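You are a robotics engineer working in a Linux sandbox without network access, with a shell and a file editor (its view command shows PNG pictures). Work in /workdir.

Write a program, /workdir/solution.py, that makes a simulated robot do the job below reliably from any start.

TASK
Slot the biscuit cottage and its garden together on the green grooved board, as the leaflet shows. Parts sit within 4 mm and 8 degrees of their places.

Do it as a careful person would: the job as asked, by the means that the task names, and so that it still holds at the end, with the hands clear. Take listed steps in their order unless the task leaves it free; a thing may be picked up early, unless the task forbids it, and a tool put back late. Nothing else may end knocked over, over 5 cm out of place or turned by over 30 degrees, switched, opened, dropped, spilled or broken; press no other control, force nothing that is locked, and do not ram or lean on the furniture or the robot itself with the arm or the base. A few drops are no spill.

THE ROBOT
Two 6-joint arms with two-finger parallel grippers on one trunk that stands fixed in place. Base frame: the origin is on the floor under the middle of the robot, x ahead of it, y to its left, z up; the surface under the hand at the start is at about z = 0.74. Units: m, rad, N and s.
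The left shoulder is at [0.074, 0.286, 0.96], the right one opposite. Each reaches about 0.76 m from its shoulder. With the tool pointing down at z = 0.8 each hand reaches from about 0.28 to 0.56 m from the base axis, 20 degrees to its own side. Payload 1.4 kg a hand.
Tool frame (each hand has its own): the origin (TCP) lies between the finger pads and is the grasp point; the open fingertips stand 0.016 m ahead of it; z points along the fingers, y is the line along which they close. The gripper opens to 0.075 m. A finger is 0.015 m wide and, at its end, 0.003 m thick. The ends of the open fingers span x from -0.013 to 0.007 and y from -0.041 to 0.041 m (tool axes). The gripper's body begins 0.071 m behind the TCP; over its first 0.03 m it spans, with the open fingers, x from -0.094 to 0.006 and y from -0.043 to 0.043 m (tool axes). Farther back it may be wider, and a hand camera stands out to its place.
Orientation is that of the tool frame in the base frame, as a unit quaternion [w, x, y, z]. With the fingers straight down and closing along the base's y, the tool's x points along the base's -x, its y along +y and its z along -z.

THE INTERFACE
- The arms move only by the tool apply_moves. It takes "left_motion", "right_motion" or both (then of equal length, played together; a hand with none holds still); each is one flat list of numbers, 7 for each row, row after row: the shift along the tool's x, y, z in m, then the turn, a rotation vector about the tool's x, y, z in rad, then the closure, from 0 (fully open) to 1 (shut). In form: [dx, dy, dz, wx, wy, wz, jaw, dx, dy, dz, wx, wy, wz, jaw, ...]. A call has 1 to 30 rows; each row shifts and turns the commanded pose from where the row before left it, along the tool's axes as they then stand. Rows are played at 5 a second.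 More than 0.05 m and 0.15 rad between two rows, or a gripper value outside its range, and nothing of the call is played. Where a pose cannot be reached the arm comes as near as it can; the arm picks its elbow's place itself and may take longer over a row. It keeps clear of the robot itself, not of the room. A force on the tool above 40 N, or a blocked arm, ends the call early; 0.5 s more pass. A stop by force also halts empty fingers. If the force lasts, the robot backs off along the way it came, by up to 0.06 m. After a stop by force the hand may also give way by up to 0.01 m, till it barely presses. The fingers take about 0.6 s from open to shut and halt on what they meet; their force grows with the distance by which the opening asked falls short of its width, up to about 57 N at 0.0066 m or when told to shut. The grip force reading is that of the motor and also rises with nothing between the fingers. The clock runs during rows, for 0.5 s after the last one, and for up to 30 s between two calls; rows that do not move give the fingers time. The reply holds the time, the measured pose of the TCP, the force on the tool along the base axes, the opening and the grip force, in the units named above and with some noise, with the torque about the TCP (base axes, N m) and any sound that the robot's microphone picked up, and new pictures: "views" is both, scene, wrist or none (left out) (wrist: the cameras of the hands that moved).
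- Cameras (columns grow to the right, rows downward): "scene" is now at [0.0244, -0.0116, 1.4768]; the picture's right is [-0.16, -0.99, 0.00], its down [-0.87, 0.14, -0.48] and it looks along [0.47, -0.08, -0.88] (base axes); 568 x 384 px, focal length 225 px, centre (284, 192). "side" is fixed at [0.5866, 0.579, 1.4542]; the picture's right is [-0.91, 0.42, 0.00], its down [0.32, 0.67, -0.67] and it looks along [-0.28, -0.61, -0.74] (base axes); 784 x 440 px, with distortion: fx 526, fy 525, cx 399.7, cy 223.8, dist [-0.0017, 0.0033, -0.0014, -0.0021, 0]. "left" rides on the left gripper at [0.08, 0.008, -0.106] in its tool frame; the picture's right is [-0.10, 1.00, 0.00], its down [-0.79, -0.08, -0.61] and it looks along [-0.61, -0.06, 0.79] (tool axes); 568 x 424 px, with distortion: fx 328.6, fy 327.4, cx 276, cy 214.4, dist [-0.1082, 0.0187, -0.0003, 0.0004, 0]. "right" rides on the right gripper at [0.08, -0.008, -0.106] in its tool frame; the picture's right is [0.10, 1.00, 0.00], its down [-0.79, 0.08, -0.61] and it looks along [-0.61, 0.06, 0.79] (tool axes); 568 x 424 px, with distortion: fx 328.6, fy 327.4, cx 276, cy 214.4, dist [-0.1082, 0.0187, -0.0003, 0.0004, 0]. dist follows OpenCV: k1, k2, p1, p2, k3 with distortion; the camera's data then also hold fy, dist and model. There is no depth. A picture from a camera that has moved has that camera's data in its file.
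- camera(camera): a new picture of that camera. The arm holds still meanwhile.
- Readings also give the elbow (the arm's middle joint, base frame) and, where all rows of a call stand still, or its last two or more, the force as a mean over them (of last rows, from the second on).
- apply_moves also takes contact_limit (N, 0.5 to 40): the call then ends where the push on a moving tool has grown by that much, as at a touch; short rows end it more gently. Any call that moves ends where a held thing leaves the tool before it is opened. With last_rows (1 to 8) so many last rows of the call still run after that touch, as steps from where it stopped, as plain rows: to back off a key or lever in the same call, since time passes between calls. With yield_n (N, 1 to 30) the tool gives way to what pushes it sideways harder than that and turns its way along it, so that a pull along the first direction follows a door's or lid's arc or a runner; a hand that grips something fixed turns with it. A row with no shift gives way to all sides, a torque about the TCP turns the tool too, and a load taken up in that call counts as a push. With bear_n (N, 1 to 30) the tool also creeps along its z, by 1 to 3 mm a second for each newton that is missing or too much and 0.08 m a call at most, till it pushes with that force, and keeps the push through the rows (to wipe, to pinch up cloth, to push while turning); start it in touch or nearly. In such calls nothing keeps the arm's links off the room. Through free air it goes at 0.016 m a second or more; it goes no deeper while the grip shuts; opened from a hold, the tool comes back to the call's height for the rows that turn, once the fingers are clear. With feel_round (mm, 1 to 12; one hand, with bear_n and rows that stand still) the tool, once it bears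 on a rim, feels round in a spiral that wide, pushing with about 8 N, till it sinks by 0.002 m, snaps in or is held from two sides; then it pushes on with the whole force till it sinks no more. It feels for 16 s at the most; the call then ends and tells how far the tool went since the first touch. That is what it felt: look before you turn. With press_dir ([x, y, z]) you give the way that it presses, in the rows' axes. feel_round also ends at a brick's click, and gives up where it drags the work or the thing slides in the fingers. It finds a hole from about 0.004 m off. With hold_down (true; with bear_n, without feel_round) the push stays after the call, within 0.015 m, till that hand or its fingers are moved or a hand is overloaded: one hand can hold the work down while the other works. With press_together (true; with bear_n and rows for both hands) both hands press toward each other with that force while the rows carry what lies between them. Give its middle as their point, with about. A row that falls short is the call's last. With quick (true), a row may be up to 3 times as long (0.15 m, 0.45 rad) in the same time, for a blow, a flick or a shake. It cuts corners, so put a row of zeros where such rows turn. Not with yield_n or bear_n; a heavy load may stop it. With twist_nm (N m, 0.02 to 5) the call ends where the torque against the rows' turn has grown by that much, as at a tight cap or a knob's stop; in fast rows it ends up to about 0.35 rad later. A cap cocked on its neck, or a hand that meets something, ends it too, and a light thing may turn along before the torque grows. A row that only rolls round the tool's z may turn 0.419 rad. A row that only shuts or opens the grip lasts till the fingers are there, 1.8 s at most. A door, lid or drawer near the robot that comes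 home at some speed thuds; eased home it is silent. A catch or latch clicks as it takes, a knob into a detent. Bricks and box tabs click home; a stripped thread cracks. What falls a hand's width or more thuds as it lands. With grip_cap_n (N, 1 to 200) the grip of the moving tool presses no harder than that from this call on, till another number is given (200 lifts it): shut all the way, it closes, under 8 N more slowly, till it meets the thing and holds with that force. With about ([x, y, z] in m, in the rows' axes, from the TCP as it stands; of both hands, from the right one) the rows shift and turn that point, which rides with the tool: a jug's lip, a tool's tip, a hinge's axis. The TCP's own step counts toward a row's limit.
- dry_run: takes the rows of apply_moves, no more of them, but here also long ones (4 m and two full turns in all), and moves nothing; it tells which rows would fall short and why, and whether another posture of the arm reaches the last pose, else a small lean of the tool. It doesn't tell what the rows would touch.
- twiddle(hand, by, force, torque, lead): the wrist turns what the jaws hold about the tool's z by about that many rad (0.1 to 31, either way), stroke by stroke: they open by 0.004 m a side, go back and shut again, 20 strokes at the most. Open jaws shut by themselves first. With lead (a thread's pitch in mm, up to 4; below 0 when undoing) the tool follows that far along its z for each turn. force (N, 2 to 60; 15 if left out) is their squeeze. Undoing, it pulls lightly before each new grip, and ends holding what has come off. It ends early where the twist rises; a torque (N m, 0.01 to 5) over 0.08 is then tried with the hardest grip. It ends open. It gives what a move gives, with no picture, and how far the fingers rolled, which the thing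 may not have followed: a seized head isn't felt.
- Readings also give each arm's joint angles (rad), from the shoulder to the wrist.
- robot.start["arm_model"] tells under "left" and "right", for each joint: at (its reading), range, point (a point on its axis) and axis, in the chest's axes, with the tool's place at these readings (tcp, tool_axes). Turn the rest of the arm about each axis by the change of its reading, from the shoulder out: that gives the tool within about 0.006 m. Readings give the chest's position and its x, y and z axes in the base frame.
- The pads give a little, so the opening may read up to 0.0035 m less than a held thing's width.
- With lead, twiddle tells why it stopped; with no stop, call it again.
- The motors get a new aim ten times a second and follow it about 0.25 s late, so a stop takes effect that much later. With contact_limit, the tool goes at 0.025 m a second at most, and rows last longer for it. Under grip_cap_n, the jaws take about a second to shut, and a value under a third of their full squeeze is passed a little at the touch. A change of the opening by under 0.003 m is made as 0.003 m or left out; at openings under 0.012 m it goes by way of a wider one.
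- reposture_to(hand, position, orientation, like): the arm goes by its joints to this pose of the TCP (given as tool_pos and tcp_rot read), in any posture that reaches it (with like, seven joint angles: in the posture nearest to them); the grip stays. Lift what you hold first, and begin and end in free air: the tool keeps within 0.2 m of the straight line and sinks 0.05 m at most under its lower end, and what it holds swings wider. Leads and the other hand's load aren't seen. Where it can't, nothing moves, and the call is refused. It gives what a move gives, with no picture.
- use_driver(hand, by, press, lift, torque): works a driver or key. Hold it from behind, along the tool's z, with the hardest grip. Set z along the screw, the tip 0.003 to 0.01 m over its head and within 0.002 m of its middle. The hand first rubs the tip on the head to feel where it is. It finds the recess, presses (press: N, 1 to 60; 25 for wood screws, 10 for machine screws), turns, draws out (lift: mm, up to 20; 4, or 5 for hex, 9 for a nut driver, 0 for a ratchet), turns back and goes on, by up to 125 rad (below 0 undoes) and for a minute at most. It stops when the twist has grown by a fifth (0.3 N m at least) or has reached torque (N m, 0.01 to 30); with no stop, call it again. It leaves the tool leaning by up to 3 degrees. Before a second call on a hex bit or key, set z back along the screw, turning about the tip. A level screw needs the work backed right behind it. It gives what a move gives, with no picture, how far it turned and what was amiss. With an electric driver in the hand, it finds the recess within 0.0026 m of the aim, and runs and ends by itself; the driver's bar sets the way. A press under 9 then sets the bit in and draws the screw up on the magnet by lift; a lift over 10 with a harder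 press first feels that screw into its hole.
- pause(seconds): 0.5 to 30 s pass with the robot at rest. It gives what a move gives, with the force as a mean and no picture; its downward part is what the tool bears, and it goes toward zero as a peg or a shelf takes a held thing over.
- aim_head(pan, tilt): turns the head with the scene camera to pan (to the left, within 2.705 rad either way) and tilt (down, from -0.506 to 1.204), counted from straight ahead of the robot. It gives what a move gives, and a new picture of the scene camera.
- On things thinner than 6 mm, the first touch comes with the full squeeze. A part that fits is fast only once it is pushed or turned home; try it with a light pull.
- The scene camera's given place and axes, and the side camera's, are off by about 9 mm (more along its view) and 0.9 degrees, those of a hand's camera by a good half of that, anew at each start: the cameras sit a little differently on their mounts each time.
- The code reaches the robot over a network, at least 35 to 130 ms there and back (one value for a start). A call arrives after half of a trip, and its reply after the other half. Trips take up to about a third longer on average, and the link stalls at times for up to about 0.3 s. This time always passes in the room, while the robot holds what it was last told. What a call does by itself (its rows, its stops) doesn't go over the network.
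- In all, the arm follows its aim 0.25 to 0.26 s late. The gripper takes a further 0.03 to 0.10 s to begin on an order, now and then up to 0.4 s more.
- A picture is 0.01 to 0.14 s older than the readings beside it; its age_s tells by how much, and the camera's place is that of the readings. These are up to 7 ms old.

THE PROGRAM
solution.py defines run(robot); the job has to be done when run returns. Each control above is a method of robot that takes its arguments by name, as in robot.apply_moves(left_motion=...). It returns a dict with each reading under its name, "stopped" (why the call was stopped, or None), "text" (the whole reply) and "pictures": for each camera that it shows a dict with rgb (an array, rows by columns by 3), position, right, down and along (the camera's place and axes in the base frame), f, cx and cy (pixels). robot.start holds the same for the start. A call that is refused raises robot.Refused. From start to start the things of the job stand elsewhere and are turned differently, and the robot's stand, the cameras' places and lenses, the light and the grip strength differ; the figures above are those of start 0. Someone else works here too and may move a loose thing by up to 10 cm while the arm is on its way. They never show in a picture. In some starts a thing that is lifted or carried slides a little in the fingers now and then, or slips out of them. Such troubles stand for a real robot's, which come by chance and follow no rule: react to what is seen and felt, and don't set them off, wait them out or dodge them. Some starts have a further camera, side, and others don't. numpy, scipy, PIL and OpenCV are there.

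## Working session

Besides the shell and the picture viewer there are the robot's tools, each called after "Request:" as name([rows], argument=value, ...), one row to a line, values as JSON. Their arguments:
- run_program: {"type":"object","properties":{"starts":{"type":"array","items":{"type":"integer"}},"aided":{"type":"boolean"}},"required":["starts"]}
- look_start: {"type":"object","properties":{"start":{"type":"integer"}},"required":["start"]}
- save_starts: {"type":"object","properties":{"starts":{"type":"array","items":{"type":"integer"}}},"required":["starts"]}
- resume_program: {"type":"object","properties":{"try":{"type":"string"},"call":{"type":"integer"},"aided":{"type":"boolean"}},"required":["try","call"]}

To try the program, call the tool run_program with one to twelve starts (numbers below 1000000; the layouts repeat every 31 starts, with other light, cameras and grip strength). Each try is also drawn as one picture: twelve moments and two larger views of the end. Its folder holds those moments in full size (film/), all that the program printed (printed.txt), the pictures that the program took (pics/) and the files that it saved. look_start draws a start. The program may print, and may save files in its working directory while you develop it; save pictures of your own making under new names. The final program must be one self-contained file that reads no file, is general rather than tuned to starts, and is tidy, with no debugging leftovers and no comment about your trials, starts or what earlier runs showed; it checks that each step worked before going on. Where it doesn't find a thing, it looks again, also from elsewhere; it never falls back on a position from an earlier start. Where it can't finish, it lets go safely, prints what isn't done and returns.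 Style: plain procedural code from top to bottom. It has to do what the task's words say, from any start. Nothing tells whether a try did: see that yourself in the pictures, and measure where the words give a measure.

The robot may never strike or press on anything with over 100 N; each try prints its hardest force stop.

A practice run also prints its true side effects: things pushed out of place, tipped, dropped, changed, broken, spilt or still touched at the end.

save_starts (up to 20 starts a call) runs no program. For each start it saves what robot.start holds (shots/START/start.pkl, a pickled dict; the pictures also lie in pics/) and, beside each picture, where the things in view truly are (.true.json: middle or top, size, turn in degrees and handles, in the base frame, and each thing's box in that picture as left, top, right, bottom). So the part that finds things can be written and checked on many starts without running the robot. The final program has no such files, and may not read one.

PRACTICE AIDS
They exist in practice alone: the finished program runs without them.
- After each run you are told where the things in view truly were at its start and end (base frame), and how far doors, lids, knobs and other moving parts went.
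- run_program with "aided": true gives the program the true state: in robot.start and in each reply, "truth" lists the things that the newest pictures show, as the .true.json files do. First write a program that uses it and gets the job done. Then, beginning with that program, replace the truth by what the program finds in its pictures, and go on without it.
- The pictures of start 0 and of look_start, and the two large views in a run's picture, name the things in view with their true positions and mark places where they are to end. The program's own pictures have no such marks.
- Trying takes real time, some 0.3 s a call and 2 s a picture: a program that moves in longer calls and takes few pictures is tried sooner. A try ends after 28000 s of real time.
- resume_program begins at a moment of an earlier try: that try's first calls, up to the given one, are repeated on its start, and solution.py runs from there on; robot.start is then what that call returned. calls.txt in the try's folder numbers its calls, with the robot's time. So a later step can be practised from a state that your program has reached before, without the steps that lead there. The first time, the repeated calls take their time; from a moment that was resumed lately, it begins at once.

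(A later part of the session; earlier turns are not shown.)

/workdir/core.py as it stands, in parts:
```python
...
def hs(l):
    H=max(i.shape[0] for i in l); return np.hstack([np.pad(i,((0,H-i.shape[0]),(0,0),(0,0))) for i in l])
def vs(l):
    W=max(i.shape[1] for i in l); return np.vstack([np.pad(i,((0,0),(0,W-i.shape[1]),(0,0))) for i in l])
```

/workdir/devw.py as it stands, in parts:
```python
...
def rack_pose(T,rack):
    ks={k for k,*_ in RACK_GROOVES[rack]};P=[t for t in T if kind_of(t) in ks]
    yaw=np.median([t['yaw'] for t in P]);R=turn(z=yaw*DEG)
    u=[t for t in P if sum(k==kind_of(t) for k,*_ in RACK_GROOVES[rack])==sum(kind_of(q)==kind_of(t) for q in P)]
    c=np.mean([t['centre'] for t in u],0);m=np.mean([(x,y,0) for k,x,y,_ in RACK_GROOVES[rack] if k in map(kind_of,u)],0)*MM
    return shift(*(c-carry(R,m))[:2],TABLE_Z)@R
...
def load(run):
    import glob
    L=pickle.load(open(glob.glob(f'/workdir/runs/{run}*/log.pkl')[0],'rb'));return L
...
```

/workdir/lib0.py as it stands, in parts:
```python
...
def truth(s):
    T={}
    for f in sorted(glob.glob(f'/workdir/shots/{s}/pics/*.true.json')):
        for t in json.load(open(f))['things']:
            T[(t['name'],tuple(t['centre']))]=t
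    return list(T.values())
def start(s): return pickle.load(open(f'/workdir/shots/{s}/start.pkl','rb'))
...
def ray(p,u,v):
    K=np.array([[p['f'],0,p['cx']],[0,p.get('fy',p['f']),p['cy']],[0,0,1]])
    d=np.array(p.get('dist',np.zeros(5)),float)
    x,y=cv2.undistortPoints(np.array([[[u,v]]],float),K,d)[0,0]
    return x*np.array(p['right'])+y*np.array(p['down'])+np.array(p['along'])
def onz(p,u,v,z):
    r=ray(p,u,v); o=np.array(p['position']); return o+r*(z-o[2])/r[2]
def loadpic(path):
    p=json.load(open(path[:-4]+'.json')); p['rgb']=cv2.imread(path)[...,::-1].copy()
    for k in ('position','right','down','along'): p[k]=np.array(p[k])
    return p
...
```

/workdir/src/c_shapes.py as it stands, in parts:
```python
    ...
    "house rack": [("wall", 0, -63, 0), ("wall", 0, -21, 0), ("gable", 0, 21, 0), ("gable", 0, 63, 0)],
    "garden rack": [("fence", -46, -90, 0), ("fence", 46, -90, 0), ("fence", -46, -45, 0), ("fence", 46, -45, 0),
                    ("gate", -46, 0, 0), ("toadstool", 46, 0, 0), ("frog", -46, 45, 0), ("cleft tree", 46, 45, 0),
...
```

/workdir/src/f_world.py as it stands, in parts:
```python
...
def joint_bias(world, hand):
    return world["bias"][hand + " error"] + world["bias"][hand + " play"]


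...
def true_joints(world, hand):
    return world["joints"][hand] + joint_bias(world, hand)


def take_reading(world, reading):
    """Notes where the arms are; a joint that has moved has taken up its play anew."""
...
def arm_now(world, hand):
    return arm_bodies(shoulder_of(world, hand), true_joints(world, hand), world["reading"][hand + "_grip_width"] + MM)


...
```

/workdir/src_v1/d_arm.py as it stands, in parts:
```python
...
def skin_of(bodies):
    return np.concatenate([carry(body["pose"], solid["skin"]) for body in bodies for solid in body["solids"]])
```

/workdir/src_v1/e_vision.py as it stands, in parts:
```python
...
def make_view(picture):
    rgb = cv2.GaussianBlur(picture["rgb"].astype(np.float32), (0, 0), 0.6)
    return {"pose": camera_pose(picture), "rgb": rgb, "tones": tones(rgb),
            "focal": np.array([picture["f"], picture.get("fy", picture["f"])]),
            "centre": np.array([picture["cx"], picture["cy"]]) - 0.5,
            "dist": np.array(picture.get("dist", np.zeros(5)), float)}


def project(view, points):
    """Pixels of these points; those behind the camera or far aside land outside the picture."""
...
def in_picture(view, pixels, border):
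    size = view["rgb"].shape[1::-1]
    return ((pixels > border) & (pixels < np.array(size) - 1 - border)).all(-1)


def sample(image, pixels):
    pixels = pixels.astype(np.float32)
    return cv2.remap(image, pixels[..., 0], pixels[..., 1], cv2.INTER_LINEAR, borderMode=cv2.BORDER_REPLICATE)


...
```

```bash
cd /workdir && for s in 0 2 9 11 21; do echo == $s; grep -E "False|!!" runs/019_start$s/dev.txt | grep -v "watch\|took\| set \|lower\| line" | cut -c1-230 | sed 's/  */ /g'; done; cat runs/019_start0/printed.txt
```

```text
== 0
 153 travel left False [0.236 0.353 0.991] lead [-2.3 1. -2.2] [ 0. -0. 0.] call 48
 154 travel left False [0.236 0.353 0.991] lead [-2.3 1. -2.2] [ 0. -0. 0.] call 48
 154 travel left False [0.236 0.353 0.991] lead [-2.3 1. -2.2] [ 0. -0. 0.] call 48
 164 !! call 49 apply_moves None ["left hand out of reach, approached as far as the arm can: row 21 (row 21: the arm would meet the robot's body; short by 0.009 m and 0.0 rad)"]
 164 travel left False [0.166 0.204 1.031] lead [0. 0. 0.] [0. 0. 0.] call 49
 175 !! call 51 apply_moves None ["left hand out of reach, approached as far as the arm can: row 6 (row 6: the arm would meet the robot's body; short by 0.01 m and 0.0 rad)"]
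 175 travel left False [0.121 0.187 0.992] lead [0. 0. 0.] [0. 0. 0.] call 51
 176 !! call 52 apply_moves None ["left hand out of reach, approached as far as the arm can: row 1 (row 1: the arm would meet the robot's body; short by 0.01 m and 0.052 rad)"]
 176 travel left False [0.122 0.187 0.991] lead [0. 0. 0.] [0. 0. 0.] call 52
 181 !! call 53 apply_moves None ["left hand out of reach, approached as far as the arm can: row 14 (row 14: the arm would meet the robot's body; short by 0.008 m and 0.052 rad)"]
 181 travel left False [0.093 0.129 1.011] lead [0. 0. 0.] [0. 0. 0.] call 53
 182 !! call 54 apply_moves None ["left hand out of reach, approached as far as the arm can: row 1 (row 1: the arm would meet the robot's body; short by 0.016 m and 0.105 rad)"]
 182 travel left False [0.093 0.129 1.012] lead [0. 0. 0.] [0. 0. 0.] call 54
 184 !! call 55 apply_moves None ["left hand out of reach, approached as far as the arm can: row 1 (row 1: the arm would meet the robot's body; short by 0.014 m and 0.035 rad)"]
 184 travel left False [0.093 0.129 1.012] lead [0. 0. 0.] [0. 0. 0.] call 55
 185 !! call 56 apply_moves None ["left hand out of reach, approached as far as the arm can: row 1 (row 1: the arm would meet the robot's body; short by 0.014 m and 0.035 rad)"]
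 185 travel left False [0.093 0.129 1.012] lead [0. 0. 0.] [0. 0. 0.] call 56
 550 travel right False [ 0.242 -0.314 0.991] lead [ 0.7 -0.7 -0.7] [-0.1 0. -0.1] call 195
 555 !! call 196 apply_moves stopped in row 20 (right hand): the arm was blocked; the commanded pose is now the measured one []
 555 travel right False [ 0.225 -0.125 1.057] lead [0. 0. 0.] [0. 0. 0.] call 196
 557 !! call 197 apply_moves stopped in row 3 (right hand): the arm was blocked (forearm on something outside); the commanded pose is now the measured one []
 557 travel right False [ 0.218 -0.117 1.034] lead [0. 0. 0.] [0. 0. 0.] call 197
 557 travel right False [ 0.218 -0.117 1.034] lead [0. 0. 0.] [0. 0. 0.] call 197
 643 travel right False [ 0.243 -0.315 0.998] lead [2.9 0.7 5.1] [-0.1 1.1 -0.3] call 234
 643 travel right False [ 0.243 -0.315 0.998] lead [2.9 0.7 5.1] [-0.1 1.1 -0.3] call 234
 643 travel right False [ 0.243 -0.315 0.998] lead [2.9 0.7 5.1] [-0.1 1.1 -0.3] call 234
 644 travel right False [ 0.243 -0.315 0.998] lead [2.9 0.7 5.1] [-0.1 1.1 -0.3] call 234
 644 travel right False [ 0.243 -0.315 0.998] lead [2.9 0.7 5.1] [-0.1 1.1 -0.3] call 234
 644 travel right False [ 0.243 -0.315 0.998] lead [2.9 0.7 5.1] [-0.1 1.1 -0.3] call 234
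 644 travel right False [ 0.243 -0.315 0.998] lead [2.9 0.7 5.1] [-0.1 1.1 -0.3] call 234
 644 travel right False [ 0.243 -0.315 0.998] lead [2.9 0.7 5.1] [-0.1 1.1 -0.3] call 234
 644 travel right False [ 0.243 -0.315 0.998] lead [2.9 0.7 5.1] [-0.1 1.1 -0.3] call 234
 644 travel right False [ 0.243 -0.315 0.998] lead [2.9 0.7 5.1] [-0.1 1.1 -0.3] call 234
 706 travel right False [ 0.243 -0.315 0.998] lead [3.3 0.9 5.5] [-0.1 1.1 -0.4] call 256
 706 travel right False [ 0.243 -0.315 0.998] lead [3.3 0.9 5.5] [-0.1 1.1 -0.4] call 256
 706 travel right False [ 0.243 -0.315 0.998] lead [3.3 0.9 5.5] [-0.1 1.1 -0.4] call 256
 706 travel right False [ 0.243 -0.315 0.998] lead [3.3 0.9 5.5] [-0.1 1.1 -0.4] call 256
 706 travel right False [ 0.243 -0.315 0.998] lead [3.3 0.9 5.5] [-0.1 1.1 -0.4] call 256
 706 travel right False [ 0.243 -0.315 0.998] lead [3.3 0.9 5.5] [-0.1 1.1 -0.4] call 256
 707 travel right False [ 0.243 -0.315 0.998] lead [3.3 0.9 5.5] [-0.1 1.1 -0.4] call 256
 707 travel right False [ 0.243 -0.315 0.998] lead [3.3 0.9 5.5] [-0.1 1.1 -0.4] call 256
 707 travel right False [ 0.243 -0.315 0.998] lead [3.3 0.9 5.5] [-0.1 1.1 -0.4] call 256
 707 travel right False [ 0.243 -0.315 0.998] lead [3.3 0.9 5.5] [-0.1 1.1 -0.4] call 256
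 768 travel right False [ 0.243 -0.315 0.999] lead [3.4 0.9 5.7] [ 0. 1.1 -0.4] call 281
 768 travel right False [ 0.243 -0.315 0.999] lead [3.4 0.9 5.7] [ 0. 1.1 -0.4] call 281
 768 travel right False [ 0.243 -0.315 0.999] lead [3.4 0.9 5.7] [ 0. 1.1 -0.4] call 281
 768 travel right False [ 0.243 -0.315 0.999] lead [3.4 0.9 5.7] [ 0. 1.1 -0.4] call 281
 768 travel right False [ 0.243 -0.315 0.999] lead [3.4 0.9 5.7] [ 0. 1.1 -0.4] call 281
 769 travel right False [ 0.243 -0.315 0.999] lead [3.4 0.9 5.7] [ 0. 1.1 -0.4] call 281
 769 travel right False [ 0.243 -0.315 0.999] lead [3.4 0.9 5.7] [ 0. 1.1 -0.4] call 281
 769 travel right False [ 0.243 -0.315 0.999] lead [3.4 0.9 5.7] [ 0. 1.1 -0.4] call 281
 769 travel right False [ 0.243 -0.315 0.999] lead [3.4 0.9 5.7] [ 0. 1.1 -0.4] call 281
 769 travel right False [ 0.243 -0.315 0.999] lead [3.4 0.9 5.7] [ 0. 1.1 -0.4] call 281
 833 travel right False [ 0.243 -0.315 0.999] lead [3.5 0.9 5.8] [ 0. 1.1 -0.4] call 307
 833 travel right False [ 0.243 -0.315 0.999] lead [3.5 0.9 5.8] [ 0. 1.1 -0.4] call 307
 834 travel right False [ 0.243 -0.315 0.999] lead [3.5 0.9 5.8] [ 0. 1.1 -0.4] call 307
 834 travel right False [ 0.243 -0.315 0.999] lead [3.5 0.9 5.8] [ 0. 1.1 -0.4] call 307
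 834 travel right False [ 0.243 -0.315 0.999] lead [3.5 0.9 5.8] [ 0. 1.1 -0.4] call 307
 834 travel right False [ 0.243 -0.315 0.999] lead [3.5 0.9 5.8] [ 0. 1.1 -0.4] call 307
 834 travel right False [ 0.243 -0.315 0.999] lead [3.5 0.9 5.8] [ 0. 1.1 -0.4] call 307
 834 travel right False [ 0.243 -0.315 0.999] lead [3.5 0.9 5.8] [ 0. 1.1 -0.4] call 307
 834 travel right False [ 0.243 -0.315 0.999] lead [3.5 0.9 5.8] [ 0. 1.1 -0.4] call 307
 834 travel right False [ 0.243 -0.315 0.999] lead [3.5 0.9 5.8] [ 0. 1.1 -0.4] call 307
 901 travel right False [ 0.243 -0.315 0.999] lead [3.4 0.8 5.8] [ 0. 1.1 -0.4] call 333
 901 travel right False [ 0.243 -0.315 0.999] lead [3.4 0.8 5.8] [ 0. 1.1 -0.4] call 333
 901 travel right False [ 0.243 -0.315 0.999] lead [3.4 0.8 5.8] [ 0. 1.1 -0.4] call 333
 901 travel right False [ 0.243 -0.315 0.999] lead [3.4 0.8 5.8] [ 0. 1.1 -0.4] call 333
 902 travel right False [ 0.243 -0.315 0.999] lead [3.4 0.8 5.8] [ 0. 1.1 -0.4] call 333
 902 travel right False [ 0.243 -0.315 0.999] lead [3.4 0.8 5.8] [ 0. 1.1 -0.4] call 333
 902 travel right False [ 0.243 -0.315 0.999] lead [3.4 0.8 5.8] [ 0. 1.1 -0.4] call 333
 902 travel right False [ 0.243 -0.315 0.999] lead [3.4 0.8 5.8] [ 0. 1.1 -0.4] call 333
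 902 travel right False [ 0.243 -0.315 0.999] lead [3.4 0.8 5.8] [ 0. 1.1 -0.4] call 333
 902 travel right False [ 0.243 -0.315 0.999] lead [3.4 0.8 5.8] [ 0. 1.1 -0.4] call 333
 921 travel right False [ 0.243 -0.315 0.999] lead [3.3 0.8 5.7] [ 0. 1.1 -0.4] call 344
 921 travel right False [ 0.243 -0.315 0.999] lead [3.3 0.8 5.7] [ 0. 1.1 -0.4] call 344
 922 travel right False [ 0.243 -0.315 0.999] lead [3.3 0.8 5.7] [ 0. 1.1 -0.4] call 344
 922 travel right False [ 0.243 -0.315 0.999] lead [3.3 0.8 5.7] [ 0. 1.1 -0.4] call 344
 922 travel right False [ 0.243 -0.315 0.999] lead [3.3 0.8 5.7] [ 0. 1.1 -0.4] call 344
 922 travel right False [ 0.243 -0.315 0.999] lead [3.3 0.8 5.7] [ 0. 1.1 -0.4] call 344
 922 travel right False [ 0.243 -0.315 0.999] lead [3.3 0.8 5.7] [ 0. 1.1 -0.4] call 344
 922 travel right False [ 0.243 -0.315 0.999] lead [3.3 0.8 5.7] [ 0. 1.1 -0.4] call 344
 922 travel right False [ 0.243 -0.315 0.999] lead [3.3 0.8 5.7] [ 0. 1.1 -0.4] call 344
 922 travel right False [ 0.243 -0.315 0.999] lead [3.3 0.8 5.7] [ 0. 1.1 -0.4] call 344
 991 travel right False [ 0.243 -0.315 0.999] lead [3.2 0.7 5.8] [ 0.1 0.9 -0.4] call 371
 991 travel right False [ 0.243 -0.315 0.999] lead [3.2 0.7 5.8] [ 0.1 0.9 -0.4] call 371
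 992 travel right False [ 0.243 -0.315 0.999] lead [3.2 0.7 5.8] [ 0.1 0.9 -0.4] call 371
1052 travel right False [ 0.128 -0.161 0.97 ] lead [ 0.9 -7.6 2.9] [1.1 0.5 0.4] call 397
1053 travel right False [ 0.128 -0.161 0.97 ] lead [ 0.9 -7.6 2.9] [1.1 0.5 0.4] call 397
1053 travel right False [ 0.128 -0.161 0.97 ] lead [ 0.9 -7.6 2.9] [1.1 0.5 0.4] call 397
1053 travel right False [ 0.128 -0.161 0.97 ] lead [ 0.9 -7.6 2.9] [1.1 0.5 0.4] call 397
1053 travel right False [ 0.128 -0.161 0.97 ] lead [ 0.9 -7.6 2.9] [1.1 0.5 0.4] call 397
1054 travel right False [ 0.128 -0.161 0.97 ] lead [ 0.9 -7.6 2.9] [1.1 0.5 0.4] call 397
1054 travel right False [ 0.128 -0.161 0.97 ] lead [ 0.9 -7.6 2.9] [1.1 0.5 0.4] call 397
1054 travel right False [ 0.128 -0.161 0.97 ] lead [ 0.9 -7.6 2.9] [1.1 0.5 0.4] call 397
1054 travel right False [ 0.128 -0.161 0.97 ] lead [ 0.9 -7.6 2.9] [1.1 0.5 0.4] call 397
1055 travel right False [ 0.128 -0.161 0.97 ] lead [ 0.9 -7.6 2.9] [1.1 0.5 0.4] call 397
1120 !! call 428 apply_moves None ["right hand out of reach, approached as far as the arm can: row 7 (row 7: the arm would meet the robot's body; short by 0.012 m and 0.122 rad)"]
1120 travel right False [ 0.166 -0.168 1.002] lead [0. 0. 0.] [0. 0. 0.] call 428
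1121 !! call 429 apply_moves None ["right hand out of reach, approached as far as the arm can: row 1 (row 1: the arm would meet the robot's body; short by 0.017 m and 0.105 rad)"]
1121 travel right False [ 0.166 -0.168 1.002] lead [0. 0. 0.] [0. 0. 0.] call 429
1380 travel left False [0.234 0.35 0.996] lead [-4.4 4.1 2.5] [ 0.8 0.4 -0.5] call 551
1380 travel left False [0.234 0.35 0.996] lead [-4.4 4.1 2.5] [ 0.8 0.4 -0.5] call 551
1465 travel left False [0.187 0.106 0.896] lead [-6.4 -2.6 2.9] [ 0.9 0.3 -1.3] call 568
1581 !! call 612 apply_moves stopped in row 13 (right hand): the arm was blocked (forearm on something outside); the commanded pose is now the measured one []
1581 travel right False [ 0.248 -0.351 0.836] lead [0. 0. 0.] [0. 0. 0.] call 612
1614 travel left False [0.233 0.353 0.996] lead [-6.7 0.5 2.6] [ 0.7 0.1 -0.4] call 627
1614 travel left False [0.233 0.353 0.996] lead [-6.7 0.5 2.6] [ 0.7 0.1 -0.4] call 627
1614 travel left False [0.233 0.353 0.996] lead [-6.7 0.5 2.6] [ 0.7 0.1 -0.4] call 627
1614 travel left False [0.233 0.353 0.996] lead [-6.7 0.5 2.6] [ 0.7 0.1 -0.4] call 627
1614 travel left False [0.233 0.353 0.996] lead [-6.7 0.5 2.6] [ 0.7 0.1 -0.4] call 627
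1709 !! call 669 apply_moves None ["right hand out of reach, approached as far as the arm can: row 21 (row 21: the arm would meet the robot's body; short by 0.009 m and 0.0 rad)"]
1709 travel right False [ 0.089 -0.173 0.994] lead [0. 0. 0.] [0. 0. 0.] call 669
1709 travel right False [ 0.089 -0.173 0.994] lead [0. 0. 0.] [0. 0. 0.] call 669
1709 travel right False [ 0.089 -0.173 0.994] lead [0. 0. 0.] [0. 0. 0.] call 669
1713 !! call 670 apply_moves stopped in row 12 (right hand): the arm was blocked (forearm on something outside); the commanded pose is now the measured one ["right hand out of reach, approached as far as the arm can: row 11 (row
1713 travel right False [ 0.093 -0.199 1.002] lead [0. 0. 0.] [0. 0. 0.] call 670
1740 travel right False [ 0.259 -0.109 0.906] lead [-4.1 1.9 -7. ] [-2.1 -0.3 1.4] call 685
1740 travel right False [ 0.259 -0.109 0.906] lead [-4.1 1.9 -7. ] [-2.1 -0.3 1.4] call 685
1793 reach False [ 9.4 -3.5 0.3] [ 0.1 0. -1.3] call 710
1795 reach False [ 9.4 -2.5 1. ] [-0.2 0.1 -1.1] call 712
1808 !! call 720 apply_moves stopped in row 5 (right hand): the held thing left the tool; the commanded pose is now the measured one []
1862 reach False [-15.6 -2.3 2.4] [ 0.2 -1.1 -2.1] call 739
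1864 reach False [-15.2 -1.2 2.1] [-0.3 -1.4 -2.1] call 741
1973 travel left False [0.311 0.319 0.876] lead [-4.5 4.7 0.8] [ 0.2 -1.7 0. ] call 782
2153 reach False [ -2.2 10.9 -12.7] [-2.2 0.1 0.4] call 837
2174 reach False [21.7 -2.7 1.3] [ 0.1 -0. -3.5] call 845
2175 reach False [22.2 -3.5 0.4] [ 0.4 0. -3.7] call 847
2262 reach False [ 6. 0.8 -8.2] [-0.1 1.2 -0.3] call 872
2458 reach False [ 6.6 0.8 -6.7] [-0.3 1.1 0. ] call 916
== 2
 925 travel right False [ 0.426 -0.076 0.944] lead [1.4 1. 1.1] [-0.1 -0.1 0.1] call 382
 927 travel right False [ 0.426 -0.076 0.944] lead [1.4 1. 1.1] [-0.1 -0.1 0.1] call 382
1508 !! call 569 apply_moves stopped in row 2 (left hand): the held thing left the tool; the commanded pose is now the measured one []
== 9
 89 !! call 31 apply_moves stopped in row 17 (right hand): the arm was blocked; the commanded pose is now the measured one []
 89 travel right False [ 0.469 -0.354 0.881] lead [0. 0. 0.] [0. 0. 0.] call 31
 107 !! call 39 apply_moves stopped in row 5 (right hand): the arm was blocked (forearm on something outside); the commanded pose is now the measured one []
 107 travel right False [ 0.329 -0.261 0.867] lead [0. 0. 0.] [0. 0. 0.] call 39
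 216 travel right False [ 0.252 -0.328 0.99 ] lead [1.6 1.2 1.2] [-0.6 -0.1 -0.5] call 81
1464 travel right False [ 0.393 -0.157 0.943] lead [-0.6 1.5 2.3] [-0. 0.1 0.4] call 489
1464 travel right False [ 0.393 -0.157 0.943] lead [-0.6 1.5 2.3] [-0. 0.1 0.4] call 489
== 11
 312 !! call 118 apply_moves stopped in row 5 (left hand): the held thing left the tool; the commanded pose is now the measured one []
 626 !! call 268 apply_moves stopped in row 4 (left hand): the held thing left the tool; the commanded pose is now the measured one []
== 21
 193 travel right False [ 0.256 -0.32 0.991] lead [ 1.6 -1.1 -1.7] [ 0.3 0.2 -0.3] call 62
 194 travel right False [ 0.256 -0.32 0.991] lead [ 1.6 -1.1 -1.7] [ 0.3 0.2 -0.3] call 62
 194 travel right False [ 0.256 -0.32 0.991] lead [ 1.6 -1.1 -1.7] [ 0.3 0.2 -0.3] call 62
 823 travel left False [0.463 0.038 0.962] lead [ 0.5 0.9 -4.7] [-0.5 0.4 0.5] call 307
 823 travel left False [0.463 0.038 0.962] lead [ 0.5 0.9 -4.7] [-0.5 0.4 0.5] call 307
 886 reach False [ -6.1 -7. -23.4] [ 2.9 0.7 -1.2] call 336
 890 reach False [ -5.6 -6.6 -23.2] [ 2.9 0.6 -1.2] call 338
```

```bash
cd /workdir && cat devw.py lib0.py; cat rect0.py | head -40; ls shots/0 shots/0/pics; cat shots/0/pics/*scene*.true.json | head -c 1500
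```

```text
from core import *
from lib0 import start,truth
import pickle
def kind_of(t): return t['name'].replace(' biscuit','').replace('grooved ','')
def rack_pose(T,rack):
    ks={k for k,*_ in RACK_GROOVES[rack]};P=[t for t in T if kind_of(t) in ks]
    yaw=np.median([t['yaw'] for t in P]);R=turn(z=yaw*DEG)
    u=[t for t in P if sum(k==kind_of(t) for k,*_ in RACK_GROOVES[rack])==sum(kind_of(q)==kind_of(t) for q in P)]
    c=np.mean([t['centre'] for t in u],0);m=np.mean([(x,y,0) for k,x,y,_ in RACK_GROOVES[rack] if k in map(kind_of,u)],0)*MM
    return shift(*(c-carry(R,m))[:2],TABLE_Z)@R
class Fake:
    def __init__(s,st): s.start=st
def true_world(st,T=None,robot=None,s=(.5,.4)):
    T=T or st['truth'];w=new_world(robot or Fake(st));n=0
    for t in T:
        p=shift(*t['centre'][:2],TABLE_Z)@turn(z=t['yaw']*DEG)
        if kind_of(t)=='board': put(w,'board','board',None,p,on_table(*s))
        if kind_of(t)=='roof': n+=1;put(w,f'roof {n}','roof',None,p,on_table(*s))
    for r in RACK_GROOVES: put_rack(w,r,rack_pose(T,r),on_table(*s))
    return w
def view_of(w,r,c):
    v=make_view(r['pictures'][c]);v['camera']=c+' camera'
    if c not in HANDS and v['camera'] not in w['things']: put(w,v['camera'],None,None,v['pose'],HEAD_ERROR)
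    v['pose']=pose_of(w,v['camera']);return v
def show(w,v,names=None,z=2,**k):
    v['pose']=pose_of(w,v['camera']);names=names or all_but(w,[])
    return draw(v,bodies_of(w,names),occluders(w,v['camera'],names),z=z,flip=v['camera'].split()[0] in HANDS,**k)
def load(run):
    import glob
    L=pickle.load(open(glob.glob(f'/workdir/runs/{run}*/log.pkl')[0],'rb'));return L
def at(L,i,key='world'):
    import copy
    e=L[i];w=copy.deepcopy(e.get(key,e['world']));p=dict(e['pic']);p['rgb']=cv2.imdecode(p['rgb'],1)
    v=make_view(p);v['camera']=e['camera']+' camera';v['pose']=pose_of(w,v['camera'])
    w['lens']={}
    for h in HANDS:
        q=dict(next(x for x in L if x['camera']==h)['pic']);q['rgb']=cv2.imdecode(q['rgb'],1);w['lens'][h]=make_view(q)
    return w,v
import json,glob,pickle,numpy as np
def truth(s):
    T={}
    for f in sorted(glob.glob(f'/workdir/shots/{s}/pics/*.true.json')):
        for t in json.load(open(f))['things']:
            T[(t['name'],tuple(t['centre']))]=t
    return list(T.values())
def start(s): return pickle.load(open(f'/workdir/shots/{s}/start.pkl','rb'))
import cv2
def ray(p,u,v):
    K=np.array([[p['f'],0,p['cx']],[0,p.get('fy',p['f']),p['cy']],[0,0,1]])
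    d=np.array(p.get('dist',np.zeros(5)),float)
    x,y=cv2.undistortPoints(np.array([[[u,v]]],float),K,d)[0,0]
    return x*np.array(p['right'])+y*np.array(p['down'])+np.array(p['along'])
def onz(p,u,v,z):
    r=ray(p,u,v); o=np.array(p['position']); return o+r*(z-o[2])/r[2]
def loadpic(path):
    p=json.load(open(path[:-4]+'.json')); p['rgb']=cv2.imread(path)[...,::-1].copy()
    for k in ('position','right','down','along'): p[k]=np.array(p[k])
    return p
def tri(obs):
    A=np.zeros((3,3));b=np.zeros(3)
    for p,u,v in obs:
        r=ray(p,u,v);r/=np.linalg.norm(r);M=np.eye(3)-np.outer(r,r);A+=M;b+=M@p['position']
    return np.linalg.solve(A,b)
from lib0 import *
p=start(2)['pictures']['left']
def uv(X,Y): return (567-((X+.5)/5-.5+220),423-((Y+.5)/5-.5+150))
# 4th corner from the lines
l=lambda a,b:np.cross([*a,1],[*b,1])
c=np.cross(l((165,146),(860,131)),l((1353,772),(1145,255)));c=c[:2]/c[2]
img=np.array([uv(165,146),uv(*c),uv(1353,772),uv(119,820)])
obj=np.array([[-.145,.1075,.004],[.145,.1075,.004],[.145,-.1075,.004],[-.145,-.1075,.004]])
K=np.array([[p['f'],0,p['cx']],[0,p['fy'],p['cy']],[0,0,1]])
ok,r,t=cv2.solvePnP(obj,img,K,p['dist'],flags=cv2.SOLVEPNP_SQPNP)
print(cv2.projectPoints(obj,r,t,K,p['dist'])[0][:,0]-img)
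R=cv2.Rodrigues(r)[0];q=dict(p,position=(-R.T@t)[:,0],right=R[0],down=R[1],along=R[2]);print(q['position'],R)
def P(z,*pts): 
    a=np.array([onz(q,*uv(*x),z)[:2]*1000 for x in pts]); return a.round(1).tolist(),a.mean(0).round(1)
for n,pts in dict(wl=[(348,150),(400,150),(415,482),(358,484)],wr=[(597,148),(643,148),(699,476),(641,478)],fl=[(155,420),(213,420),(205,686),(141,688)],toad=[(312,563),(432,560),(435,614),(314,617)],
 f1=[(270,709),(600,703),(606,764),(267,771)],gate=[(638,701),(855,696),(872,754),(645,760)],f2=[(893,691),(1195,683),(1219,738),(905,750)],fr=[(1155,396),(1208,395),(1308,650),(1248,652)],frog=[(850,482),(1052,477),(1068,528),(862,533)],tree=[(815,220),(822,258)]).items(): print(n,P(.014,*pts))
print('path',P(.004,(489,442),(553,430),(590,528),(735,603),(768,700),(692,700),(670,640),(532,565)))
print('pond',P(.004,(806,545),(1139,575),(1000,677),(950,445)))
shots/0:
pics
start.pkl

shots/0/pics:
000_left.json
000_left.png
000_left.true.json
000_right.json
000_right.png
000_right.true.json
000_scene.json
000_scene.png
000_scene.true.json
000_side.json
000_side.png
000_side.true.json
{"time_s": 0.0, "things": [{"name": "grooved board", "centre": [0.317, 0.005, 0.747], "size": [0.29, 0.215, 0.014], "yaw": 93.0, "tilt": 0, "foot_top_z": [0.74, 0.754], "box": [221, 191, 314, 265]}, {"name": "wall biscuit", "centre": [0.442, 0.273, 0.778], "size": [0.108, 0.008, 0.06], "yaw": -90.0, "tilt": 0, "foot_top_z": [0.748, 0.808], "box": [164, 192, 202, 205]}, {"name": "wall biscuit", "centre": [0.4, 0.273, 0.778], "size": [0.108, 0.008, 0.06], "yaw": -90.0, "tilt": 0, "foot_top_z": [0.748, 0.808], "box": [162, 202, 202, 216]}, {"name": "gable biscuit", "centre": [0.526, 0.273, 0.807], "size": [0.112, 0.008, 0.118], "yaw": -90.0, "tilt": 0, "foot_top_z": [0.748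, 0.866], "box": [184, 171, 203, 181]}, {"name": "gable biscuit", "centre": [0.484, 0.273, 0.807], "size": [0.112, 0.008, 0.118], "yaw": -90.0, "tilt": 0, "foot_top_z": [0.748, 0.866], "box": [165, 177, 203, 195]}, {"name": "cleft tree biscuit", "centre": [0.461, -0.335, 0.784], "size": [0.072, 0.008, 0.072], "yaw": -102.0, "tilt": 0, "foot_top_z": [0.748, 0.82], "box": [340, 167, 356, 176]}, {"name": "pointed tree biscuit", "centre": [0.524, -0.254, 0.793], "size": [0.072, 0.008, 0.09], "yaw": -102.0, "tilt": 0, "foot_top_z": [0.748, 0.838], "box": [321, 154, 335, 166]}, {"name": "frog biscuit", "centre": [0.48, -0.245, 0.775], "size": [0.054, 0.008, 0.054], "yaw": -102.0, "tilt": 0, "foot_top_z": [0.748, 0.802], "box": [321, 166, 333, 175]}, {"name": "toadstool biscuit", "centre": [0.417, -0.326, 0.772], "siz
```

```bash
cd /workdir && cat > v/room.py <<'E'
import sys;sys.path.insert(0,'/workdir')
from devw import *
ims=[]
for s in map(int,sys.argv[1:]):
    st=start(s);v=make_view(st['pictures']['scene']);T=truth(s)
    X,Y=np.meshgrid(np.arange(.95,-.15,-.004),np.arange(.7,-.9,-.004),indexing='ij')
    px=project(v,np.c_[X.ravel(),Y.ravel(),np.full(X.size,.74)]).reshape(*X.shape,2)
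    im=sample(v['rgb'],px).clip(0,255).astype('u1')[...,::-1].copy();im[~in_picture(v,px,0)]=0
    for y in np.arange(-.8,.7,.1):
        c=int((.7-y)/.004);cv2.line(im,(c,0),(c,8),(0,0,255))
        if y<-.35: cv2.line(im,(c,0),(c,275),(0,0,255))
    for x in np.arange(0,.95,.1): r=int((.95-x)/.004);cv2.line(im,(392,r),(400,r),(0,0,255))
    g=rack_pose(T,'garden rack')
    cv2.putText(im,'%d rack y %.2f'%(s,g[1,3]),(5,20),0,.5,(0,0,255))
    ims.append(im)
cv2.imwrite('v/room.png',vs([hs(ims[i:i+4]) for i in range(0,len(ims),4)]))
E
OMP_NUM_THREADS=1 python3 v/room.py 0 1 2 3 4 5 6 7 8 9 10 11 12 13 14 15
```

```text
(no output)
```

View /workdir/v/room.png

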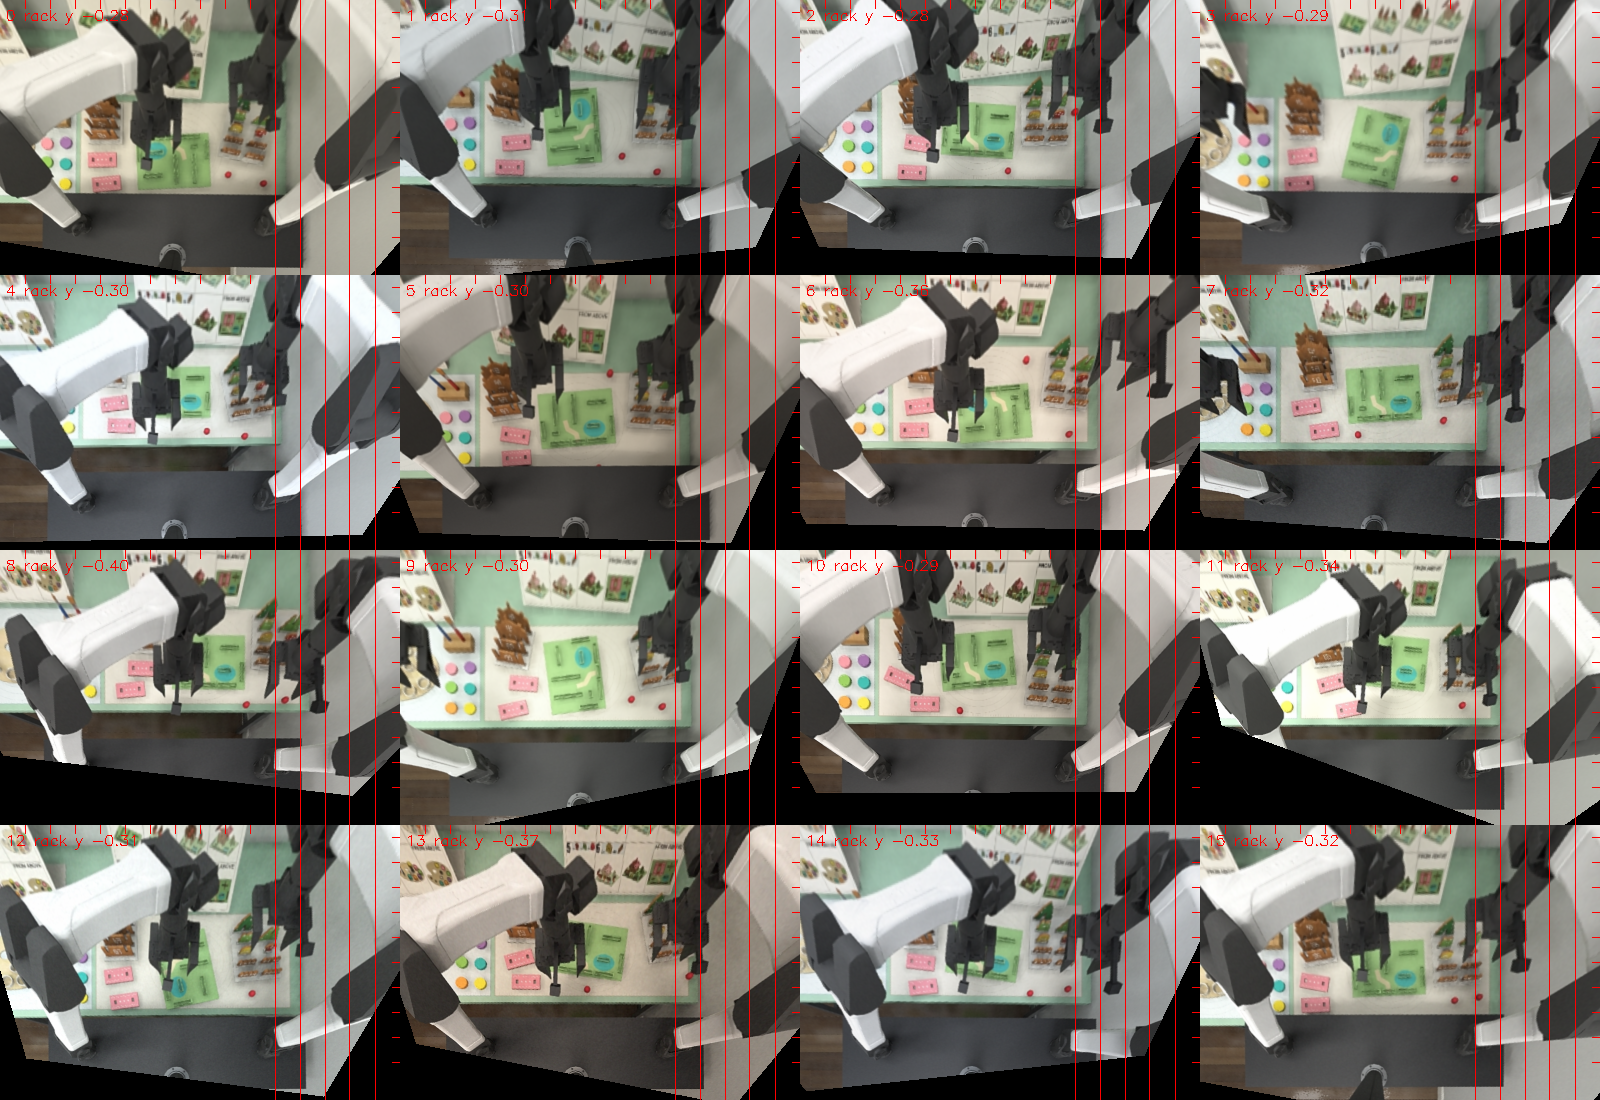

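```bash
cd /workdir && cat > solution.py <<'E'
import sys; sys.path.insert(0,'/workdir')
from core import *
import pickle
def run(robot):
    r=robot.start
    print(r['text'][:1500])
    p=[robot.aim_head(pan=a,tilt=t)['pictures']['scene'] for a,t in((-0.9,0.7),(-1.4,1.0))]
    pickle.dump({k:v for k,v in r.items()},open('r.pkl','wb'))
E
```

```text
(no output)
```

Request:
resume_program(try="019_start9", call=39)

```text
start 9: the program ran to its end; ended at 110 s after 2 calls; force stops 0; side effects: none; picture: runs/022_start9/film.png
truly, at the start (base frame, m): grooved board middle [0.454, 0.017, 0.747], turned 7.0 degrees; wall biscuit middle [0.543, 0.256, 0.778], turned -100.0 degrees; wall biscuit middle [0.502, 0.264, 0.778], turned -100.0 degrees; gable biscuit middle [0.626, 0.241, 0.807], turned -100.0 degrees; gable biscuit middle [0.585, 0.248, 0.807], turned -100.0 degrees; cleft tree biscuit middle [0.57, -0.34, 0.784], turned -77.0 degrees; pointed tree biscuit middle [0.594, -0.24, 0.793], turned -77.0 degrees; frog biscuit middle [0.55, -0.25, 0.775], turned -77.0 degrees; toadstool biscuit middle [0.526, -0.349, 0.772], turned -77.0 degrees; fence biscuit middle [0.482, -0.359, 0.767], turned -77.0 degrees; fence biscuit middle [0.462, -0.269, 0.767], turned -77.0 degrees; fence biscuit middle [0.438, -0.369, 0.767], turned -77.0 degrees; fence biscuit middle [0.418, -0.279, 0.767], turned -77.0 degrees; gate biscuit middle [0.506, -0.26, 0.771], turned -77.0 degrees; roof biscuit middle [0.421, 0.218, 0.744], turned -95.0 degrees; roof biscuit middle [0.318, 0.258, 0.744], turned -77.0 degrees
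truly, at the end (base frame, m): grooved board middle [0.454, 0.017, 0.747], turned 7.0 degrees; wall biscuit middle [0.543, 0.256, 0.778], turned -100.0 degrees; wall biscuit middle [0.502, 0.264, 0.778], turned -100.0 degrees; gable biscuit middle [0.626, 0.241, 0.807], turned -100.0 degrees; gable biscuit middle [0.585, 0.248, 0.807], turned -100.0 degrees; cleft tree biscuit middle [0.57, -0.34, 0.784], turned -77.0 degrees; pointed tree biscuit middle [0.594, -0.24, 0.793], turned -77.0 degrees; frog biscuit middle [0.55, -0.25, 0.775], turned -77.0 degrees; toadstool biscuit middle [0.526, -0.349, 0.772], turned -77.0 degrees; fence biscuit middle [0.482, -0.359, 0.767], turned -77.0 degrees; fence biscuit middle [0.462, -0.269, 0.767], turned -77.0 degrees; fence biscuit middle [0.438, -0.369, 0.767], turned -77.0 degrees; fence biscuit middle [0.418, -0.279, 0.767], turned -77.0 degrees; gate biscuit middle [0.506, -0.26, 0.771], turned -77.0 degrees; roof biscuit middle [0.421, 0.218, 0.744], turned -95.0 degrees; roof biscuit middle [0.318, 0.258, 0.744], turned -77.0 degrees
t: 107.3
left_tool_pos: [0.4, 0.2491, 0.8234]
left_tcp_rot: [0.013, -0.535, 0.82, -0.203]
left_force: [-0.4, -0.8, 0.7]
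left_wrist_torque: [-0.01, 0.0, -0.01]
left_grip_width: 0.075
left_gripper_force: 0.0
left_joint angles: [-0.127, 0.375, 0.0, 2.154, 0.405, 1.216, 1.065]
left_elbow: [0.176, 0.3151, 1.2061]
right_tool_pos: [0.3341, -0.257, 0.8711]
right_tcp_rot: [-0.166, 0.695, 0.62, 0.325]
right_force: [-0.4, 1.8, 0.0]
right_wrist_torque: [0.02, -0.03, 0.0]
right_grip_width: 0.075
right_gripper_force: 0.1
right_joint angles: [-0.389, 0.211, 0.0, 2.393, 0.553, 0.824, 1.29]
right_elbow: [0.13, -0.3289, 1.218]
right joints allow a turn about the tool's z of: [0.698, -3.665]
the right forearm leant on something, up to 18 N
chest position: [-0.0001, -0.0, 0.9599]
chest axes: [[1.0, 0.0, 0.0], [0.0, 1.0, 0.0], [0.0, 0.0, 1.0]]
head pan, tilt: [0.002, 1.049]
stops so far: 2
stopped in row 5 (right hand): the arm was blocked (forearm on something outside); the commanded pose is now the measured one
```

```bash
cd /workdir && ls runs/022_start9 runs/022_start9/pics runs/022_start9/film; cat > v/t1.py <<'E'
import sys;sys.path.insert(0,'/workdir')
from devw import *
import glob
from lib0 import loadpic
r=pickle.load(open(glob.glob('runs/%s*/r.pkl'%sys.argv[1])[0],'rb'))
L=load(sys.argv[2]);w=[e for e in L if e['call']>=int(sys.argv[3])][0]['world']
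take_reading(w,r)
B=arm_now(w,'right')
for b in B: 
    s=skin_of([b]);print(s.min(0).round(3),s.max(0).round(3))
print(w['room'][2],true_joints(w,'right'),joint_bias(w,'right'))
ims=[]
for f in sorted(glob.glob('runs/%s*/pics/*scene.png'%sys.argv[1]))[-2:]:
    v=make_view(loadpic(f));im=cv2.resize(v['rgb'].astype('u1')[...,::-1],None,fx=1.5,fy=1.5,interpolation=cv2.INTER_CUBIC)
    for p in project(v,skin_of(B[2:5]))[::2]: cv2.circle(im,tuple((p*1.5).astype(int)),1,(0,0,255),-1)
    ims.append(im)
cv2.imwrite('v/t1.png',hs(ims))
E
OMP_NUM_THREADS=1 python3 v/t1.py 022 019_start9 39
```

```text
runs/022_start9:
calls.txt
film
film.png
pics
printed.txt
r.pkl
solution.py

runs/022_start9/film:
00_0s.png
01_6s.png
02_29s.png
03_37s.png
04_44s.png
05_61s.png
06_68s.png
07_86s.png
08_95s.png
09_106s.png
10_110s.png
11_110s.png

runs/022_start9/pics:
053_scene.json
053_scene.png
054_scene.json
054_scene.png
[ 0.244 -0.372  0.836] [ 0.296 -0.24   0.92 ]
[ 0.345 -0.391  0.85 ] [ 0.382 -0.254  0.933]
[ 0.25  -0.447  0.846] [ 0.36  -0.287  1.014]
[ 0.092 -0.438  1.019] [ 0.33  -0.294  1.236]
[ 0.239 -0.461  0.925] [ 0.377 -0.349  1.074]
[ 0.278 -0.353  0.945] [ 0.34  -0.232  1.045]
[[-1.         -2.          0.        ]
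 [ 2.         -0.52878299  2.        ]] [-0.38190901  0.20961691  2.39547621  0.57722037  0.71709125  1.31132585] [ 0.00801695 -0.00308898  0.00325015  0.02224914 -0.02962633  0.02368348]
```

View /workdir/v/t1.png

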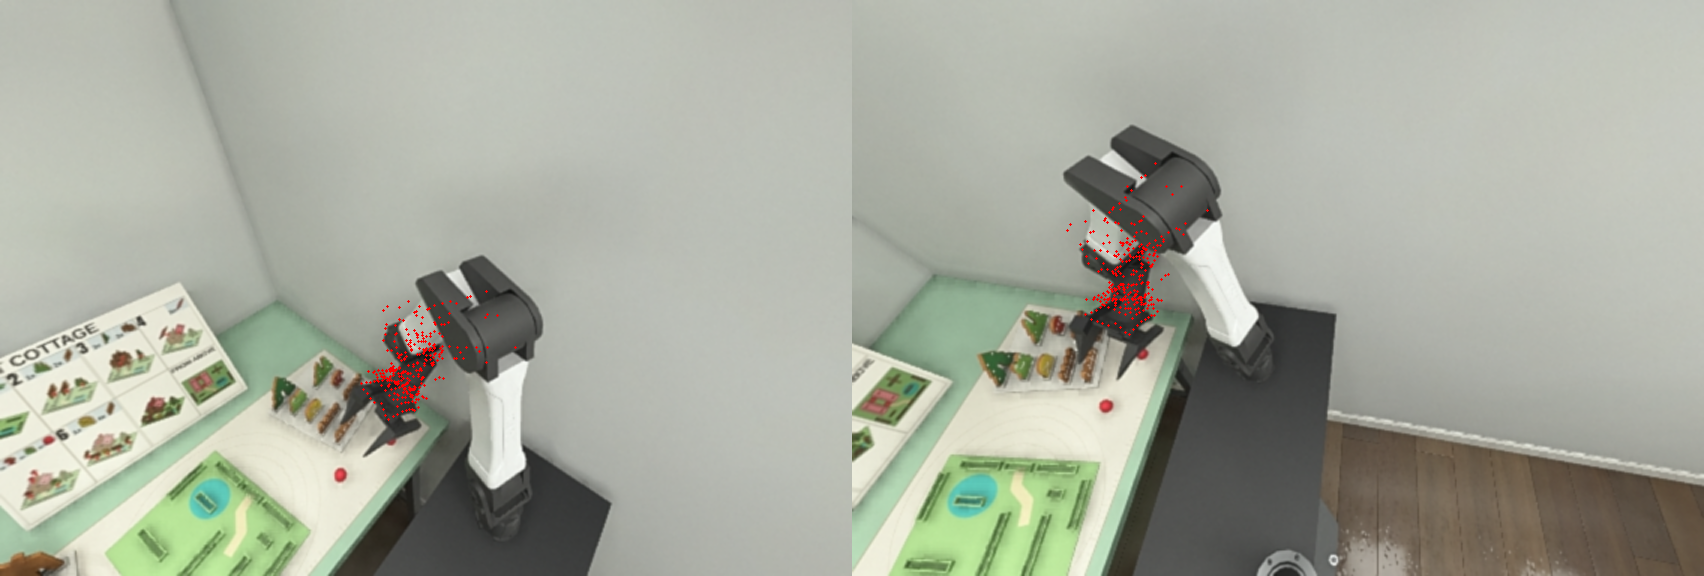

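```bash
cd /workdir && cat > v/t2.py <<'E'
import sys;sys.path.insert(0,'/workdir')
from lib0 import *
a=loadpic('runs/022_start9/pics/053_scene.png');b=loadpic('runs/022_start9/pics/054_scene.png')
for n,p,u,v,z in [('table back corner',a,279,300,.74),('table front corner',a,447,424,.74),('back corner',b,934-852,275,.74),('front corner',b,1190-852,315,.74),('skirt foot',b,1340-852,423,0),('skirt foot',b,1700-852,487,0),('plate',b,1336-852,315,.85),('plate',a,611,503,.85)]:
    print(n,onz(p,u/1.5,v/1.5,z).round(3))
# room corner vertical line
for u,v in((170,0),(225,150),(272,285)):
    r=ray(a,u/1.5,v/1.5);print('bearing',r[1]/r[0],a['position'])
E
python3 v/t2.py
cat > v/room2.py <<'E'
import sys;sys.path.insert(0,'/workdir')
from devw import *
ims=[]
for s in range(31):
    st=start(s);v=make_view(st['pictures']['scene']);T=truth(s)
    X,Y=np.meshgrid(np.arange(.9,.1,-.003),np.arange(-.25,-.62,-.002),indexing='ij')
    px=project(v,np.c_[X.ravel(),Y.ravel(),np.full(X.size,.74)]).reshape(*X.shape,2)
    im=sample(v['rgb'],px).clip(0,255).astype('u1')[...,::-1].copy();im[~in_picture(v,px,0)]=0
    for y in (-.4,-.45,-.5,-.55):
        c=int((-.25-y)/.002)
        for r in range(0,267,30): cv2.line(im,(c,r),(c,r+6),(0,0,255))
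    g=rack_pose(T,'garden rack')
    cv2.putText(im,'%d %.2f'%(s,g[1,3]),(5,20),0,.5,(0,0,255))
    ims.append(im)
cv2.imwrite('v/room.png',vs([hs(ims[i:i+8]) for i in range(0,len(ims),8)]))
E
OMP_NUM_THREADS=1 python3 v/room2.py
```

```text
table back corner [ 0.916 -0.44   0.74 ]
table front corner [ 0.233 -0.432  0.74 ]
back corner [ 0.931 -0.431  0.74 ]
front corner [ 0.243 -0.431  0.74 ]
skirt foot [-0.229 -0.414  0.   ]
skirt foot [-1.556 -0.415  0.   ]
plate [-0.092 -0.429  0.85 ]
plate [-0.098 -0.437  0.85 ]
bearing -0.4068702950314202 [ 0.0127 -0.0742  1.5078]
bearing -0.4074341340488865 [ 0.0127 -0.0742  1.5078]
bearing -0.40010711443760655 [ 0.0127 -0.0742  1.5078]
```

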